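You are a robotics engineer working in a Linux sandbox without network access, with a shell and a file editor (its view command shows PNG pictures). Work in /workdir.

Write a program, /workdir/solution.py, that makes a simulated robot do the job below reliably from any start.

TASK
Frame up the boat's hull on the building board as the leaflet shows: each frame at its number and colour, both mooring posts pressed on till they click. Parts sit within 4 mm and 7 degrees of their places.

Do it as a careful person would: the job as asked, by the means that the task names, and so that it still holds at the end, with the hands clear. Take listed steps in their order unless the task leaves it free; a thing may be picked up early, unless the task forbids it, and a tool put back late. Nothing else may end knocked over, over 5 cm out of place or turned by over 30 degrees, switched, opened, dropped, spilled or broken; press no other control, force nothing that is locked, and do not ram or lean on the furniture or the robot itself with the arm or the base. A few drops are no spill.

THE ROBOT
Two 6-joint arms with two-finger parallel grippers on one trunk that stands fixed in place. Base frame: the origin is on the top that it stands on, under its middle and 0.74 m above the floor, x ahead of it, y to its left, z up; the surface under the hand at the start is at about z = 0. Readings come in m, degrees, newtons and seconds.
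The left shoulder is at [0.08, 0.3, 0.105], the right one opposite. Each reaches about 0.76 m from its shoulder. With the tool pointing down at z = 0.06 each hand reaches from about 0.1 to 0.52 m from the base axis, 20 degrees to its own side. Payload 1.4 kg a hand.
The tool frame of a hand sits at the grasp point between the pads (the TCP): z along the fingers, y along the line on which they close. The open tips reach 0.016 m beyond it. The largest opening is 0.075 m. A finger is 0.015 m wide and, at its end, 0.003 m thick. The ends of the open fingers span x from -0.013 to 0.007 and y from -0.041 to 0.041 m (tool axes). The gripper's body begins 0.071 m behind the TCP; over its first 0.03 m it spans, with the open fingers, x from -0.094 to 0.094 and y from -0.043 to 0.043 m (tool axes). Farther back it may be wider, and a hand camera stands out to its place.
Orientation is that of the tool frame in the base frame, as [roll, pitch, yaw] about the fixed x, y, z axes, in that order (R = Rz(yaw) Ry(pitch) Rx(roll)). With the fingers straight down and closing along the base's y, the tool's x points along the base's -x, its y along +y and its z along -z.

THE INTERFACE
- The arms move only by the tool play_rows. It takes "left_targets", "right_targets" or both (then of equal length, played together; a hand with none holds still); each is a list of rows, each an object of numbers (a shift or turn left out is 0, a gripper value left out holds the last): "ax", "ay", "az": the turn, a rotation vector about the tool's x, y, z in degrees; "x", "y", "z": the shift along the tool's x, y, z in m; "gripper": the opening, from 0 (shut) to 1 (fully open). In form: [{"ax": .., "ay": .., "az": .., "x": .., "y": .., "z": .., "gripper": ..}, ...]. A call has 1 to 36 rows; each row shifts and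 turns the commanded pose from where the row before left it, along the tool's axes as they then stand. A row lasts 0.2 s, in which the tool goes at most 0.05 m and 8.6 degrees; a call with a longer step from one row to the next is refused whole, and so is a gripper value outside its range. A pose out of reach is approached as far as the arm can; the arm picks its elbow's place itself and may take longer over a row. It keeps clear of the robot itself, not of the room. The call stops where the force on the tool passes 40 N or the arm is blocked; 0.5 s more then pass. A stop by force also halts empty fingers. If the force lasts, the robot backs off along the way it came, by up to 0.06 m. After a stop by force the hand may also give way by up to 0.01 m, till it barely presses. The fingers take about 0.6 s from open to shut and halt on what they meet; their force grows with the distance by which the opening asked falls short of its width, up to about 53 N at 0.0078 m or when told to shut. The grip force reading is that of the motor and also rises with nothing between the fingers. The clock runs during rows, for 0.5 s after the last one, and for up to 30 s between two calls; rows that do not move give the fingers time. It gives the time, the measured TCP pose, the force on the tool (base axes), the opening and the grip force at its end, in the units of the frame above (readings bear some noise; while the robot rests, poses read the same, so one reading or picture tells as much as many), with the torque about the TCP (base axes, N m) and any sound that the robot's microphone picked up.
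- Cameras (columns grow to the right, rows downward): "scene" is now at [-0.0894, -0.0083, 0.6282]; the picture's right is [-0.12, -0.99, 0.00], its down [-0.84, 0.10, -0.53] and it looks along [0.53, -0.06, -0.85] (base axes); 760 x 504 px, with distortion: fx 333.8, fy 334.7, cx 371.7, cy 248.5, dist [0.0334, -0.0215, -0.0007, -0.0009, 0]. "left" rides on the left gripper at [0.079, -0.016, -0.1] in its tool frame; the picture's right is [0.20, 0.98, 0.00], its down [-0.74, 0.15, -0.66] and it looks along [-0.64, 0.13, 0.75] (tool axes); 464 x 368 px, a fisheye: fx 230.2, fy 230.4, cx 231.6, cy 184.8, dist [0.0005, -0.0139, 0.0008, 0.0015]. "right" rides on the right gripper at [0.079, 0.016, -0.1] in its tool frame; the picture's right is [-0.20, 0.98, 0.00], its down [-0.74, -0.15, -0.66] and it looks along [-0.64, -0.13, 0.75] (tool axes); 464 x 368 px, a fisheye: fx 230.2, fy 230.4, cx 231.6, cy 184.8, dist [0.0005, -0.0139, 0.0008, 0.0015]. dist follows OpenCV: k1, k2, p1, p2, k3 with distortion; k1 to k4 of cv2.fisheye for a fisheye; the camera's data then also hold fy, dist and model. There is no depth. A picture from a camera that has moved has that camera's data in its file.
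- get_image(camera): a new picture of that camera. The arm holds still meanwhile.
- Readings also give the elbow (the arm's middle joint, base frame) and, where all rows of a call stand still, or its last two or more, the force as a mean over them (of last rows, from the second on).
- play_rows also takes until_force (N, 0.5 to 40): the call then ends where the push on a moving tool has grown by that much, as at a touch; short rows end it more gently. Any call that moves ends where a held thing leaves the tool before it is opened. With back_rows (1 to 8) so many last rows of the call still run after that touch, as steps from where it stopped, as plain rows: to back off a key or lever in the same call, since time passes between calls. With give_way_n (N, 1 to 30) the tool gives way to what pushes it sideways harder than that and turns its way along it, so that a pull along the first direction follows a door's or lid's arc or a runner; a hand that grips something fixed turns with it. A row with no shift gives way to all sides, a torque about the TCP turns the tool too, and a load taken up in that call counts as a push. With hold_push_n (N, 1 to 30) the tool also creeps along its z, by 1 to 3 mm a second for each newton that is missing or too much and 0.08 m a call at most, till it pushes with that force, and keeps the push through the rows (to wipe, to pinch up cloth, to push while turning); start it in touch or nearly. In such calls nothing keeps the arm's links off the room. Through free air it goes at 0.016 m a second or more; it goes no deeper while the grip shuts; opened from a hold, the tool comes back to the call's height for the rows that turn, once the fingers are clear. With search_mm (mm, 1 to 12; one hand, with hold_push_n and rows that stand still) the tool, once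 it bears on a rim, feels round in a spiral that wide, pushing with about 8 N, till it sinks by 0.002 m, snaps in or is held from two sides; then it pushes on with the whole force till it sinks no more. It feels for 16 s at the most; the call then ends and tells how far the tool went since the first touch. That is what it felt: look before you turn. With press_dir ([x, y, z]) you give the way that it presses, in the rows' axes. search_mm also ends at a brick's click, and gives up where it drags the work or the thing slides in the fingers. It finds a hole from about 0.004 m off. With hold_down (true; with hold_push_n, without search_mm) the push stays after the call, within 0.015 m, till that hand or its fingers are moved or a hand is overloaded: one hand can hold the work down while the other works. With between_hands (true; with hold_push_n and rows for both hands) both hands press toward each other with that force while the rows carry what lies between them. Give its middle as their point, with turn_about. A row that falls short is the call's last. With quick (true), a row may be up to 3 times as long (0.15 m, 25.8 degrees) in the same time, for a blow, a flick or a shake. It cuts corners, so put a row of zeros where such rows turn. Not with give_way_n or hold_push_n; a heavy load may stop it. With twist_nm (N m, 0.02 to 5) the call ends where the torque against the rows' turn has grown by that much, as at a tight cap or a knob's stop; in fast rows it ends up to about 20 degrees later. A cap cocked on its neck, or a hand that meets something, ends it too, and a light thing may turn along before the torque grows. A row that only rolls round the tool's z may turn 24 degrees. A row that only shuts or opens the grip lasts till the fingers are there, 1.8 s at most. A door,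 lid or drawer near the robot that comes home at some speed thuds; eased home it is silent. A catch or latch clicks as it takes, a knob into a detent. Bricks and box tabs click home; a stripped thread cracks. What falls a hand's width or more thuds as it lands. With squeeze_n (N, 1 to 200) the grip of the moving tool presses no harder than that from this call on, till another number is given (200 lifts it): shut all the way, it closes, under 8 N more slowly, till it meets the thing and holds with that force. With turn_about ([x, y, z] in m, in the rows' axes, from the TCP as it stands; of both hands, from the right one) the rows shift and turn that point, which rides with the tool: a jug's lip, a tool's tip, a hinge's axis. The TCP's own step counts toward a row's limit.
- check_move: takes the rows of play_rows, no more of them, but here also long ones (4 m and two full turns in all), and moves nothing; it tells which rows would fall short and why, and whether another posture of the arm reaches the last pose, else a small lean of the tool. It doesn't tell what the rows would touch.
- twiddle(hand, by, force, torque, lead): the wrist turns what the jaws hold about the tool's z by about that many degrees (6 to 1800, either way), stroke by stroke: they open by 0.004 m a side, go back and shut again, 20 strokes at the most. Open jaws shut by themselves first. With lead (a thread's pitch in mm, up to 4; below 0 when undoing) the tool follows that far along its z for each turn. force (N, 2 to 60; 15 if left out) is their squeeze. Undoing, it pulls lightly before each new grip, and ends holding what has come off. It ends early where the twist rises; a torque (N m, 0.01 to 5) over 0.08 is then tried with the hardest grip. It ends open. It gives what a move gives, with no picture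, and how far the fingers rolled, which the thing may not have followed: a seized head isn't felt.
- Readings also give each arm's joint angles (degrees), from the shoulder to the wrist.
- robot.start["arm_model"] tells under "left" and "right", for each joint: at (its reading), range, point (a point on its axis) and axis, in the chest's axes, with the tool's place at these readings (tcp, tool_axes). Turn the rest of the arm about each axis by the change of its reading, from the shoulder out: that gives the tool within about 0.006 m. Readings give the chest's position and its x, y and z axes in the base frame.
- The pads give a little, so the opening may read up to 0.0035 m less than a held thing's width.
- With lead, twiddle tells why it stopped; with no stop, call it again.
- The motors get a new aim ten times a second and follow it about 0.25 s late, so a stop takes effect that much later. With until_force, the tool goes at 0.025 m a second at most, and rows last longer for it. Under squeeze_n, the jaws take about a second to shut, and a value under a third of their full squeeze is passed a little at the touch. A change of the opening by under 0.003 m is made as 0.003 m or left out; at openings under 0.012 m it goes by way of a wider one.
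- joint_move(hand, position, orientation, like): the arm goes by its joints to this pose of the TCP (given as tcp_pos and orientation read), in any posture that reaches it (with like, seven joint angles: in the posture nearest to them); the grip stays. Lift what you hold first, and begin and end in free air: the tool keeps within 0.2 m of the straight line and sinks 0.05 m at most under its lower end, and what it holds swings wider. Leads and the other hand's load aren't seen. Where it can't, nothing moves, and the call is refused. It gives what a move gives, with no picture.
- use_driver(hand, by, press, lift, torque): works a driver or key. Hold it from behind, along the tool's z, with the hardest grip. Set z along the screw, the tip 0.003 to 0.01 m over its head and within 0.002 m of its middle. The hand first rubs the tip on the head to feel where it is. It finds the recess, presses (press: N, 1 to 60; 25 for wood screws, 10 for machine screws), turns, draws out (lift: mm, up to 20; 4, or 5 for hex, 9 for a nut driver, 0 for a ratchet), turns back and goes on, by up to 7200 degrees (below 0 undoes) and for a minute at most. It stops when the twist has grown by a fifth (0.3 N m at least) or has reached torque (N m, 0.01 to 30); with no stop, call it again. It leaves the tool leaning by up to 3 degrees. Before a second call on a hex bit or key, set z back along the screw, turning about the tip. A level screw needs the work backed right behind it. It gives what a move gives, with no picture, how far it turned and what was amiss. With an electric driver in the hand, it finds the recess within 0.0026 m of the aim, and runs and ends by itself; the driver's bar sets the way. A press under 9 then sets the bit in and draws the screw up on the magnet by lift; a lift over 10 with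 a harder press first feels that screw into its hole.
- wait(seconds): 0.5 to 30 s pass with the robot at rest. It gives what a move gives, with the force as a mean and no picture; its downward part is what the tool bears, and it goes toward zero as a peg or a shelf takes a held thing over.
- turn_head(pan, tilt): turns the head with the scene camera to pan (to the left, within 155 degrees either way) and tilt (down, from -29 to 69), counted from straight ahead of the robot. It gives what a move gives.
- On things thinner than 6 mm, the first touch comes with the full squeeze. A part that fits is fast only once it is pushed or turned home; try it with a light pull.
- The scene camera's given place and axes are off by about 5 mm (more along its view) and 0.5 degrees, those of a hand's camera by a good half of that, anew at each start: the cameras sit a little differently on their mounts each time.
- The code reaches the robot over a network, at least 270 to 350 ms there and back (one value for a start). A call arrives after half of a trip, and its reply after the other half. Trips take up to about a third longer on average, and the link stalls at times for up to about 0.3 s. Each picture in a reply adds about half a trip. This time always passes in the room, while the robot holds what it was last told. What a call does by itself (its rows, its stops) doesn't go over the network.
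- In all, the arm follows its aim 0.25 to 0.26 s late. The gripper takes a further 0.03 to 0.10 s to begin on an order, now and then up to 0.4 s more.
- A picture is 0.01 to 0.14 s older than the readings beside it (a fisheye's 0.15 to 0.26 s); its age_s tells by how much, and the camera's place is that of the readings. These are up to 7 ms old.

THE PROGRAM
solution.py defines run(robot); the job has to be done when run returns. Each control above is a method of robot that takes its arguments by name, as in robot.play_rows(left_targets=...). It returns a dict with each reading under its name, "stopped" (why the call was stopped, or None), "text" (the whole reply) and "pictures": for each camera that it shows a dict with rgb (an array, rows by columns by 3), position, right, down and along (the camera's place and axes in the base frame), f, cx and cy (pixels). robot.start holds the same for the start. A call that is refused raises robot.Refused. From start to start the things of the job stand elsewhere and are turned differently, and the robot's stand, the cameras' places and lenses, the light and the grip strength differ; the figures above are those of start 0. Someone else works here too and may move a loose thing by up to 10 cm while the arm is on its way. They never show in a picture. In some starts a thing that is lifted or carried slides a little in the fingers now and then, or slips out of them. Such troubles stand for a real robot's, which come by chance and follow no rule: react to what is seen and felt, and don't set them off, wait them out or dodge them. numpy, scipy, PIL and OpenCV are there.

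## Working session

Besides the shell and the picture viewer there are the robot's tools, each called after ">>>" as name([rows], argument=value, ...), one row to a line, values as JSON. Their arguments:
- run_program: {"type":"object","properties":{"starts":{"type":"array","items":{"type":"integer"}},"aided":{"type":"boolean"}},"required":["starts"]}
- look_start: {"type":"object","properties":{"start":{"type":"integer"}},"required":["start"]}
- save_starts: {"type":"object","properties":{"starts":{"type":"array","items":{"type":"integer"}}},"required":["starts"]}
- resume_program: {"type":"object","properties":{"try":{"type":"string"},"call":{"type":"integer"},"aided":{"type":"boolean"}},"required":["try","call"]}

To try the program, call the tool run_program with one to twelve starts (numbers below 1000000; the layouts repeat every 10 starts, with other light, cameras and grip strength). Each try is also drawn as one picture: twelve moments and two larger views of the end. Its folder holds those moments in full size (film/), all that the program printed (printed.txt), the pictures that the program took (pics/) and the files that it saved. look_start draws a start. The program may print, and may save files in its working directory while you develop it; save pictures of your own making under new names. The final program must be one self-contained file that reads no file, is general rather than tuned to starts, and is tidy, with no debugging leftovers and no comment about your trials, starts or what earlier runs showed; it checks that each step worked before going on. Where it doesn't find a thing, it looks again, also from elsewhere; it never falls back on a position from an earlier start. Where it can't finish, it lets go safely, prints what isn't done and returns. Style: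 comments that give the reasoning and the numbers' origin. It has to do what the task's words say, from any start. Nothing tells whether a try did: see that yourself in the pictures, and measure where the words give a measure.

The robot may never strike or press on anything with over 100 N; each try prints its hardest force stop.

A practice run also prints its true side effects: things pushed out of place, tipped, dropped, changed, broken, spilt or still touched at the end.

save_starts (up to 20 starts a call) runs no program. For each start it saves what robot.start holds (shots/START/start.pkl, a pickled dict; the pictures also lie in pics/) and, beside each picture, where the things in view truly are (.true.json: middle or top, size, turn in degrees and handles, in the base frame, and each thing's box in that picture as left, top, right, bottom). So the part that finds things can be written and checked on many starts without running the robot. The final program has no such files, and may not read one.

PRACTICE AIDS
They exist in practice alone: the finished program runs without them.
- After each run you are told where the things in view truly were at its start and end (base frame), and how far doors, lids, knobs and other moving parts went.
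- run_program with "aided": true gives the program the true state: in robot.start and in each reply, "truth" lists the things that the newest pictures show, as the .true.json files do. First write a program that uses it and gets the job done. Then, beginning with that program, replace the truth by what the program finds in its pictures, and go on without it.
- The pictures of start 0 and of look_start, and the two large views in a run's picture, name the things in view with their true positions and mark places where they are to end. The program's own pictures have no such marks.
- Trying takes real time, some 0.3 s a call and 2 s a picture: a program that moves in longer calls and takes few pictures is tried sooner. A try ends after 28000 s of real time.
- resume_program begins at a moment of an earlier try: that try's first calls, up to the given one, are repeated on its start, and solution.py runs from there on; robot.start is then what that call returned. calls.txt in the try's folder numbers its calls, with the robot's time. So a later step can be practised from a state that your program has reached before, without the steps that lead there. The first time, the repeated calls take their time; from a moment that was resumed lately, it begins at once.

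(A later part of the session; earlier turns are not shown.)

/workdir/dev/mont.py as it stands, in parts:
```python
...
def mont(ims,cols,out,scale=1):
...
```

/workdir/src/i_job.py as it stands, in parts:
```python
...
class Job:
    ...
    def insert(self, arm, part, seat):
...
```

>>> run_program(starts=[8123,9230,10342,11456,12565,13679,14784,15891])

```text
start 8123: the program ran to its end; ended at 1379 s after 669 calls; force stops 1, the hardest at 47 N; side effects: none; picture: runs/042_start8123/film.png
truly, at the start (base frame, m): plywood keel middle [0.339, 0.197, 0.049], turned -89.0 degrees; hull frame middle [0.235, -0.214, 0.04], turned -84.0 degrees; hull frame middle [0.281, -0.209, 0.04], turned -84.0 degrees; hull frame middle [0.327, -0.204, 0.04], turned -84.0 degrees; hull frame middle [0.373, -0.2, 0.04], turned -84.0 degrees; hull frame middle [0.206, -0.336, 0.04], turned -98.0 degrees; hull frame middle [0.252, -0.342, 0.04], turned -98.0 degrees; hull frame middle [0.297, -0.349, 0.04], turned -98.0 degrees; hull frame middle [0.343, -0.355, 0.04], turned -98.0 degrees; motor bed middle [0.355, -0.493, 0.016], turned -119.0 degrees; servo bed middle [0.44, -0.413, 0.016], turned -89.0 degrees; ballast saddle middle [0.435, -0.476, 0.012], turned -124.0 degrees; deck stringer middle [0.259, 0.2, 0.023], turned -89.0 degrees; deck stringer middle [0.3, 0.194, 0.023], turned -89.0 degrees; pointed foredeck middle [0.578, -0.338, 0.008], turned -122.0 degrees; rounded afterdeck middle [0.519, 0.304, 0.008], turned -74.0 degrees
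truly, at the end (base frame, m): plywood keel middle [0.489, -0.009, 0.059], turned -90.0 degrees; hull frame middle [0.489, -0.021, 0.054], turned 180.0 degrees; hull frame middle [0.489, 0.139, 0.054], turned 0.0 degrees; hull frame middle [0.489, -0.101, 0.054], turned -179.0 degrees; hull frame middle [0.489, 0.019, 0.054], turned 180.0 degrees; hull frame middle [0.489, 0.099, 0.054], turned 0.0 degrees; hull frame middle [0.489, -0.141, 0.054], turned -4.0 degrees; hull frame middle [0.489, 0.059, 0.054], turned 0.0 degrees; hull frame middle [0.489, -0.06, 0.054], turned 0.0 degrees; motor bed middle [0.489, -0.002, 0.062], turned 90.0 degrees; servo bed middle [0.489, 0.039, 0.061], turned 89.0 degrees; ballast saddle middle [0.489, -0.04, 0.058], turned -90.0 degrees; deck stringer middle [0.513, -0.003, 0.079], turned -90.0 degrees; deck stringer middle [0.465, 0.0, 0.079], turned -90.0 degrees; pointed foredeck middle [0.489, -0.154, 0.092], turned -91.0 degrees; rounded afterdeck middle [0.489, 0.144, 0.092], turned -90.0 degrees
Trouble: the second stringer is not where it was seen.
Trouble: the second post slipped out of the fingers.
Trouble: the second post is not where it was seen.
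The hull is framed up and both posts have clicked.

start 9230: the program ran to its end; ended at 1072 s after 567 calls; force stops 0; side effects: none; picture: runs/042_start9230/film.png
truly, at the start (base frame, m): plywood keel middle [0.206, 0.085, 0.049], turned -108.0 degrees; hull frame middle [0.181, -0.198, 0.04], turned -116.0 degrees; hull frame middle [0.223, -0.218, 0.04], turned -116.0 degrees; hull frame middle [0.264, -0.238, 0.04], turned -116.0 degrees; hull frame middle [0.306, -0.258, 0.04], turned -116.0 degrees; hull frame middle [0.216, -0.42, 0.04], turned -83.0 degrees; hull frame middle [0.261, -0.414, 0.04], turned -83.0 degrees; hull frame middle [0.307, -0.408, 0.04], turned -83.0 degrees; hull frame middle [0.353, -0.402, 0.04], turned -83.0 degrees; motor bed middle [0.267, -0.535, 0.016], turned -71.0 degrees; servo bed middle [0.419, -0.482, 0.016], turned -74.0 degrees; ballast saddle middle [0.434, -0.553, 0.012], turned -116.0 degrees; deck stringer middle [0.132, 0.113, 0.023], turned -108.0 degrees; deck stringer middle [0.168, 0.095, 0.023], turned -108.0 degrees; pointed foredeck middle [0.55, -0.379, 0.008], turned -99.0 degrees; rounded afterdeck middle [0.341, 0.298, 0.008], turned -83.0 degrees
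truly, at the end (base frame, m): plywood keel middle [0.439, -0.059, 0.059], turned -90.0 degrees; hull frame middle [0.439, -0.07, 0.054], turned 0.0 degrees; hull frame middle [0.439, 0.09, 0.054], turned 0.0 degrees; hull frame middle [0.439, -0.15, 0.054], turned -179.0 degrees; hull frame middle [0.439, -0.03, 0.054], turned 180.0 degrees; hull frame middle [0.439, 0.05, 0.054], turned 0.0 degrees; hull frame middle [0.439, -0.19, 0.054], turned -1.0 degrees; hull frame middle [0.439, 0.01, 0.054], turned 0.0 degrees; hull frame middle [0.439, -0.11, 0.054], turned 0.0 degrees; motor bed middle [0.439, -0.051, 0.062], turned 90.0 degrees; servo bed middle [0.439, -0.011, 0.061], turned 89.0 degrees; ballast saddle middle [0.439, -0.091, 0.058], turned 90.0 degrees; deck stringer middle [0.463, -0.052, 0.079], turned -90.0 degrees; deck stringer middle [0.415, -0.051, 0.079], turned -90.0 degrees; pointed foredeck middle [0.439, -0.204, 0.092], turned -91.0 degrees; rounded afterdeck middle [0.439, 0.095, 0.092], turned -90.0 degrees
The hull is framed up and both posts have clicked.

start 10342: the program ran to its end; ended at 1210 s after 639 calls; force stops 0; side effects: none; picture: runs/042_start10342/film.png
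truly, at the start (base frame, m): plywood keel middle [0.356, 0.266, 0.049], turned -100.0 degrees; hull frame middle [0.239, -0.227, 0.04], turned -76.0 degrees; hull frame middle [0.284, -0.217, 0.04], turned -76.0 degrees; hull frame middle [0.328, -0.206, 0.04], turned -76.0 degrees; hull frame middle [0.373, -0.195, 0.04], turned -76.0 degrees; hull frame middle [0.258, -0.358, 0.04], turned -84.0 degrees; hull frame middle [0.304, -0.353, 0.04], turned -84.0 degrees; hull frame middle [0.35, -0.348, 0.04], turned -84.0 degrees; hull frame middle [0.396, -0.343, 0.04], turned -84.0 degrees; motor bed middle [0.27, -0.457, 0.016], turned -94.0 degrees; servo bed middle [0.375, -0.444, 0.016], turned -54.0 degrees; ballast saddle middle [0.449, -0.504, 0.012], turned -119.0 degrees; deck stringer middle [0.279, 0.283, 0.023], turned -100.0 degrees; deck stringer middle [0.318, 0.27, 0.023], turned -100.0 degrees; pointed foredeck middle [0.582, -0.337, 0.008], turned -85.0 degrees; rounded afterdeck middle [0.518, 0.318, 0.008], turned -54.0 degrees
truly, at the end (base frame, m): plywood keel middle [0.489, -0.008, 0.059], turned -90.0 degrees; hull frame middle [0.489, -0.02, 0.054], turned 0.0 degrees; hull frame middle [0.489, 0.141, 0.054], turned 0.0 degrees; hull frame middle [0.489, -0.099, 0.054], turned -179.0 degrees; hull frame middle [0.489, 0.02, 0.054], turned 180.0 degrees; hull frame middle [0.489, 0.101, 0.054], turned 0.0 degrees; hull frame middle [0.489, -0.14, 0.054], turned -1.0 degrees; hull frame middle [0.489, 0.06, 0.054], turned 0.0 degrees; hull frame middle [0.489, -0.059, 0.054], turned 0.0 degrees; motor bed middle [0.489, 0.001, 0.062], turned 90.0 degrees; servo bed middle [0.489, 0.042, 0.061], turned 90.0 degrees; ballast saddle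 middle [0.489, -0.039, 0.058], turned 90.0 degrees; deck stringer middle [0.513, -0.001, 0.079], turned -90.0 degrees; deck stringer middle [0.465, 0.0, 0.079], turned -90.0 degrees; pointed foredeck middle [0.489, -0.153, 0.092], turned -91.0 degrees; rounded afterdeck middle [0.489, 0.146, 0.092], turned -90.0 degrees
Trouble: the frame 7 slipped out of the fingers.
Trouble: the first post is not where it was seen.
The hull is framed up and both posts have clicked.

start 11456: the program ran to its end; ended at 1121 s after 460 calls; force stops 3, the hardest at 46 N; side effects: none; picture: runs/042_start11456/film.png
truly, at the start (base frame, m): plywood keel middle [0.187, 0.049, 0.049], turned -106.0 degrees; hull frame middle [0.169, -0.256, 0.04], turned -84.0 degrees; hull frame middle [0.215, -0.251, 0.04], turned -84.0 degrees; hull frame middle [0.261, -0.246, 0.04], turned -84.0 degrees; hull frame middle [0.307, -0.242, 0.04], turned -84.0 degrees; hull frame middle [0.193, -0.386, 0.04], turned -97.0 degrees; hull frame middle [0.239, -0.391, 0.04], turned -97.0 degrees; hull frame middle [0.285, -0.397, 0.04], turned -97.0 degrees; hull frame middle [0.33, -0.402, 0.04], turned -97.0 degrees; motor bed middle [0.28, -0.564, 0.016], turned -111.0 degrees; servo bed middle [0.303, -0.506, 0.016], turned -77.0 degrees; ballast saddle middle [0.431, -0.466, 0.012], turned -107.0 degrees; deck stringer middle [0.112, 0.074, 0.023], turned -106.0 degrees; deck stringer middle [0.149, 0.058, 0.023], turned -106.0 degrees; pointed foredeck middle [0.452, -0.361, 0.008], turned -82.0 degrees; rounded afterdeck middle [0.365, 0.261, 0.008], turned -93.0 degrees
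truly, at the end (base frame, m): plywood keel middle [0.439, -0.058, 0.059], turned -90.0 degrees; hull frame middle [0.439, -0.069, 0.054], turned 0.0 degrees; hull frame middle [0.439, 0.091, 0.054], turned 0.0 degrees; hull frame middle [0.293, -0.015, 0.002], turned -135.0 degrees; hull frame middle [0.439, -0.03, 0.054], turned -179.0 degrees; hull frame middle [0.439, 0.051, 0.054], turned 0.0 degrees; hull frame middle [0.439, -0.19, 0.054], turned 0.0 degrees; hull frame middle [0.439, 0.01, 0.054], turned 0.0 degrees; hull frame middle [0.439, -0.11, 0.054], turned 0.0 degrees; motor bed middle [0.28, -0.564, 0.016], turned -111.0 degrees; servo bed middle [0.298, -0.529, 0.016], turned -113.0 degrees; ballast saddle middle [0.431, -0.466, 0.012], turned -107.0 degrees; deck stringer middle [0.112, 0.074, 0.023], turned -106.0 degrees; deck stringer middle [0.149, 0.058, 0.023], turned -106.0 degrees; pointed foredeck middle [0.452, -0.361, 0.008], turned -82.0 degrees; rounded afterdeck middle [0.365, 0.261, 0.008], turned -93.0 degrees
Trouble: the frame 7 slipped out of the fingers.
Trouble: the fingers met something on the way to the frame 7.
Trouble: the fingers met something on the way to the frame 7.
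Trouble: the fingers met something on the way to the frame 7.
Trouble: the fingers met something on the way to the frame 7.
Trouble: the fingers met something on the way to the frame 7.
Trouble: the fingers met something on the way to the frame 7.
Trouble: the frame 7 is not where it was seen.
Trouble: the frame 7 is not where it was seen.
Not done: frame 7, servo bed, motor bed, ballast saddle, first stringer, second stringer, afterdeck, foredeck, first post, second post

start 12565: the program ran to its end; ended at 1303 s after 709 calls; force stops 0; side effects: none; picture: runs/042_start12565/film.png
truly, at the start (base frame, m): plywood keel middle [0.275, 0.215, 0.049], turned -72.0 degrees; hull frame middle [0.173, -0.203, 0.04], turned -83.0 degrees; hull frame middle [0.219, -0.197, 0.04], turned -83.0 degrees; hull frame middle [0.264, -0.191, 0.04], turned -83.0 degrees; hull frame middle [0.31, -0.186, 0.04], turned -83.0 degrees; hull frame middle [0.287, -0.351, 0.04], turned -90.0 degrees; hull frame middle [0.333, -0.351, 0.04], turned -90.0 degrees; hull frame middle [0.379, -0.351, 0.04], turned -90.0 degrees; hull frame middle [0.425, -0.351, 0.04], turned -90.0 degrees; motor bed middle [0.304, -0.443, 0.016], turned -64.0 degrees; servo bed middle [0.428, -0.478, 0.016], turned -88.0 degrees; ballast saddle middle [0.53, -0.437, 0.012], turned -76.0 degrees; deck stringer middle [0.199, 0.193, 0.023], turned -72.0 degrees; deck stringer middle [0.239, 0.2, 0.023], turned -72.0 degrees; pointed foredeck middle [0.613, -0.337, 0.008], turned -82.0 degrees; rounded afterdeck middle [0.586, 0.319, 0.008], turned -99.0 degrees
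truly, at the end (base frame, m): plywood keel middle [0.489, -0.008, 0.059], turned -90.0 degrees; hull frame middle [0.489, -0.019, 0.054], turned 180.0 degrees; hull frame middle [0.489, 0.141, 0.054], turned 0.0 degrees; hull frame middle [0.489, -0.099, 0.054], turned 180.0 degrees; hull frame middle [0.489, 0.02, 0.054], turned 180.0 degrees; hull frame middle [0.489, 0.101, 0.054], turned 0.0 degrees; hull frame middle [0.489, -0.14, 0.054], turned 179.0 degrees; hull frame middle [0.489, 0.061, 0.054], turned 0.0 degrees; hull frame middle [0.489, -0.059, 0.054], turned 0.0 degrees; motor bed middle [0.489, 0.001, 0.062], turned 90.0 degrees; servo bed middle [0.489, 0.042, 0.061], turned 90.0 degrees; ballast saddle middle [0.489, -0.039, 0.058], turned 90.0 degrees; deck stringer middle [0.513, -0.001, 0.079], turned -90.0 degrees; deck stringer middle [0.465, 0.0, 0.079], turned -90.0 degrees; pointed foredeck middle [0.489, -0.153, 0.092], turned -91.0 degrees; rounded afterdeck middle [0.489, 0.146, 0.092], turned -91.0 degrees
Trouble: the second stringer does not go in.
The hull is framed up and both posts have clicked.

start 13679: the program ran to its end; ended at 1099 s after 575 calls; force stops 0; side effects: none; picture: runs/042_start13679/film.png
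truly, at the start (base frame, m): plywood keel middle [0.257, 0.219, 0.049], turned -78.0 degrees; hull frame middle [0.152, -0.141, 0.04], turned -103.0 degrees; hull frame middle [0.197, -0.152, 0.04], turned -103.0 degrees; hull frame middle [0.241, -0.162, 0.04], turned -103.0 degrees; hull frame middle [0.286, -0.173, 0.04], turned -103.0 degrees; hull frame middle [0.187, -0.345, 0.04], turned -87.0 degrees; hull frame middle [0.233, -0.343, 0.04], turned -87.0 degrees; hull frame middle [0.278, -0.341, 0.04], turned -87.0 degrees; hull frame middle [0.324, -0.339, 0.04], turned -87.0 degrees; motor bed middle [0.34, -0.478, 0.016], turned -60.0 degrees; servo bed middle [0.417, -0.413, 0.016], turned -112.0 degrees; ballast saddle middle [0.458, -0.479, 0.012], turned -94.0 degrees; deck stringer middle [0.179, 0.206, 0.023], turned -78.0 degrees; deck stringer middle [0.22, 0.208, 0.023], turned -78.0 degrees; pointed foredeck middle [0.506, -0.311, 0.008], turned -80.0 degrees; rounded afterdeck middle [0.528, 0.299, 0.008], turned -119.0 degrees
truly, at the end (base frame, m): plywood keel middle [0.489, -0.009, 0.059], turned -90.0 degrees; hull frame middle [0.489, -0.021, 0.054], turned 0.0 degrees; hull frame middle [0.489, 0.139, 0.054], turned 0.0 degrees; hull frame middle [0.489, -0.101, 0.054], turned -180.0 degrees; hull frame middle [0.489, 0.019, 0.054], turned 0.0 degrees; hull frame middle [0.489, 0.099, 0.054], turned 0.0 degrees; hull frame middle [0.489, -0.141, 0.054], turned 0.0 degrees; hull frame middle [0.489, 0.059, 0.054], turned 0.0 degrees; hull frame middle [0.489, -0.061, 0.054], turned 0.0 degrees; motor bed middle [0.489, 0.0, 0.062], turned 90.0 degrees; servo bed middle [0.489, 0.041, 0.061], turned 90.0 degrees; ballast saddle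 middle [0.489, -0.041, 0.058], turned 90.0 degrees; deck stringer middle [0.513, -0.001, 0.079], turned -90.0 degrees; deck stringer middle [0.465, -0.001, 0.079], turned -90.0 degrees; pointed foredeck middle [0.489, -0.154, 0.092], turned -91.0 degrees; rounded afterdeck middle [0.489, 0.144, 0.092], turned -90.0 degrees
The hull is framed up and both posts have clicked.

start 14784: the program ran to its end; ended at 1396 s after 692 calls; force stops 0; side effects: none; picture: runs/042_start14784/film.png
truly, at the start (base frame, m): plywood keel middle [0.274, 0.208, 0.049], turned -90.0 degrees; hull frame middle [0.182, -0.176, 0.04], turned -96.0 degrees; hull frame middle [0.228, -0.181, 0.04], turned -96.0 degrees; hull frame middle [0.274, -0.186, 0.04], turned -96.0 degrees; hull frame middle [0.32, -0.191, 0.04], turned -96.0 degrees; hull frame middle [0.278, -0.333, 0.04], turned -87.0 degrees; hull frame middle [0.324, -0.331, 0.04], turned -87.0 degrees; hull frame middle [0.369, -0.329, 0.04], turned -87.0 degrees; hull frame middle [0.415, -0.326, 0.04], turned -87.0 degrees; motor bed middle [0.3, -0.508, 0.016], turned -77.0 degrees; servo bed middle [0.356, -0.45, 0.016], turned -111.0 degrees; ballast saddle middle [0.515, -0.454, 0.012], turned -84.0 degrees; deck stringer middle [0.195, 0.211, 0.023], turned -90.0 degrees; deck stringer middle [0.235, 0.205, 0.023], turned -90.0 degrees; pointed foredeck middle [0.614, -0.318, 0.008], turned -91.0 degrees; rounded afterdeck middle [0.493, 0.331, 0.008], turned -125.0 degrees
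truly, at the end (base frame, m): plywood keel middle [0.489, -0.009, 0.059], turned -90.0 degrees; hull frame middle [0.489, -0.021, 0.054], turned 0.0 degrees; hull frame middle [0.489, 0.139, 0.054], turned 0.0 degrees; hull frame middle [0.489, -0.101, 0.054], turned -179.0 degrees; hull frame middle [0.489, 0.019, 0.054], turned 180.0 degrees; hull frame middle [0.489, 0.1, 0.054], turned 0.0 degrees; hull frame middle [0.489, -0.141, 0.054], turned -3.0 degrees; hull frame middle [0.489, 0.06, 0.054], turned 0.0 degrees; hull frame middle [0.489, -0.06, 0.054], turned 0.0 degrees; motor bed middle [0.489, 0.0, 0.062], turned 90.0 degrees; servo bed middle [0.489, 0.039, 0.061], turned 90.0 degrees; ballast saddle middle [0.489, -0.041, 0.058], turned 90.0 degrees; deck stringer middle [0.513, -0.003, 0.079], turned -90.0 degrees; deck stringer middle [0.465, 0.0, 0.079], turned -90.0 degrees; pointed foredeck middle [0.489, -0.154, 0.092], turned -90.0 degrees; rounded afterdeck middle [0.489, 0.145, 0.092], turned -88.0 degrees
Trouble: the keel slipped out of the fingers.
Trouble: the servo bed is not where it was seen.
Trouble: the second post slipped out of the fingers.
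The hull is framed up and both posts have clicked.

start 15891: the program ran to its end; ended at 1321 s after 683 calls; force stops 0; side effects: none; picture: runs/042_start15891/film.png
truly, at the start (base frame, m): plywood keel middle [0.351, 0.214, 0.049], turned -77.0 degrees; hull frame middle [0.219, -0.191, 0.04], turned -84.0 degrees; hull frame middle [0.265, -0.186, 0.04], turned -84.0 degrees; hull frame middle [0.311, -0.181, 0.04], turned -84.0 degrees; hull frame middle [0.356, -0.177, 0.04], turned -84.0 degrees; hull frame middle [0.298, -0.351, 0.04], turned -75.0 degrees; hull frame middle [0.343, -0.339, 0.04], turned -75.0 degrees; hull frame middle [0.387, -0.327, 0.04], turned -75.0 degrees; hull frame middle [0.432, -0.315, 0.04], turned -75.0 degrees; motor bed middle [0.233, -0.48, 0.016], turned -94.0 degrees; servo bed middle [0.397, -0.485, 0.016], turned -124.0 degrees; ballast saddle middle [0.47, -0.463, 0.012], turned -94.0 degrees; deck stringer middle [0.273, 0.199, 0.023], turned -77.0 degrees; deck stringer middle [0.313, 0.203, 0.023], turned -77.0 degrees; pointed foredeck middle [0.547, -0.333, 0.008], turned -106.0 degrees; rounded afterdeck middle [0.606, 0.319, 0.008], turned -115.0 degrees
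truly, at the end (base frame, m): plywood keel middle [0.489, -0.008, 0.059], turned -90.0 degrees; hull frame middle [0.489, -0.02, 0.054], turned 180.0 degrees; hull frame middle [0.489, 0.14, 0.054], turned 0.0 degrees; hull frame middle [0.489, -0.1, 0.054], turned -179.0 degrees; hull frame middle [0.489, 0.02, 0.054], turned 180.0 degrees; hull frame middle [0.489, 0.1, 0.054], turned 0.0 degrees; hull frame middle [0.489, -0.14, 0.054], turned -1.0 degrees; hull frame middle [0.489, 0.06, 0.054], turned 0.0 degrees; hull frame middle [0.489, -0.06, 0.054], turned 0.0 degrees; motor bed middle [0.489, -0.001, 0.062], turned 90.0 degrees; servo bed middle [0.489, 0.042, 0.061], turned -90.0 degrees; ballast saddle middle [0.489, -0.04, 0.058], turned 90.0 degrees; deck stringer middle [0.513, -0.001, 0.079], turned -90.0 degrees; deck stringer middle [0.465, 0.0, 0.079], turned -90.0 degrees; pointed foredeck middle [0.49, -0.153, 0.092], turned -91.0 degrees; rounded afterdeck middle [0.489, 0.145, 0.092], turned -90.0 degrees
Trouble: the afterdeck is not where it was seen.
The hull is framed up and both posts have clicked.
```

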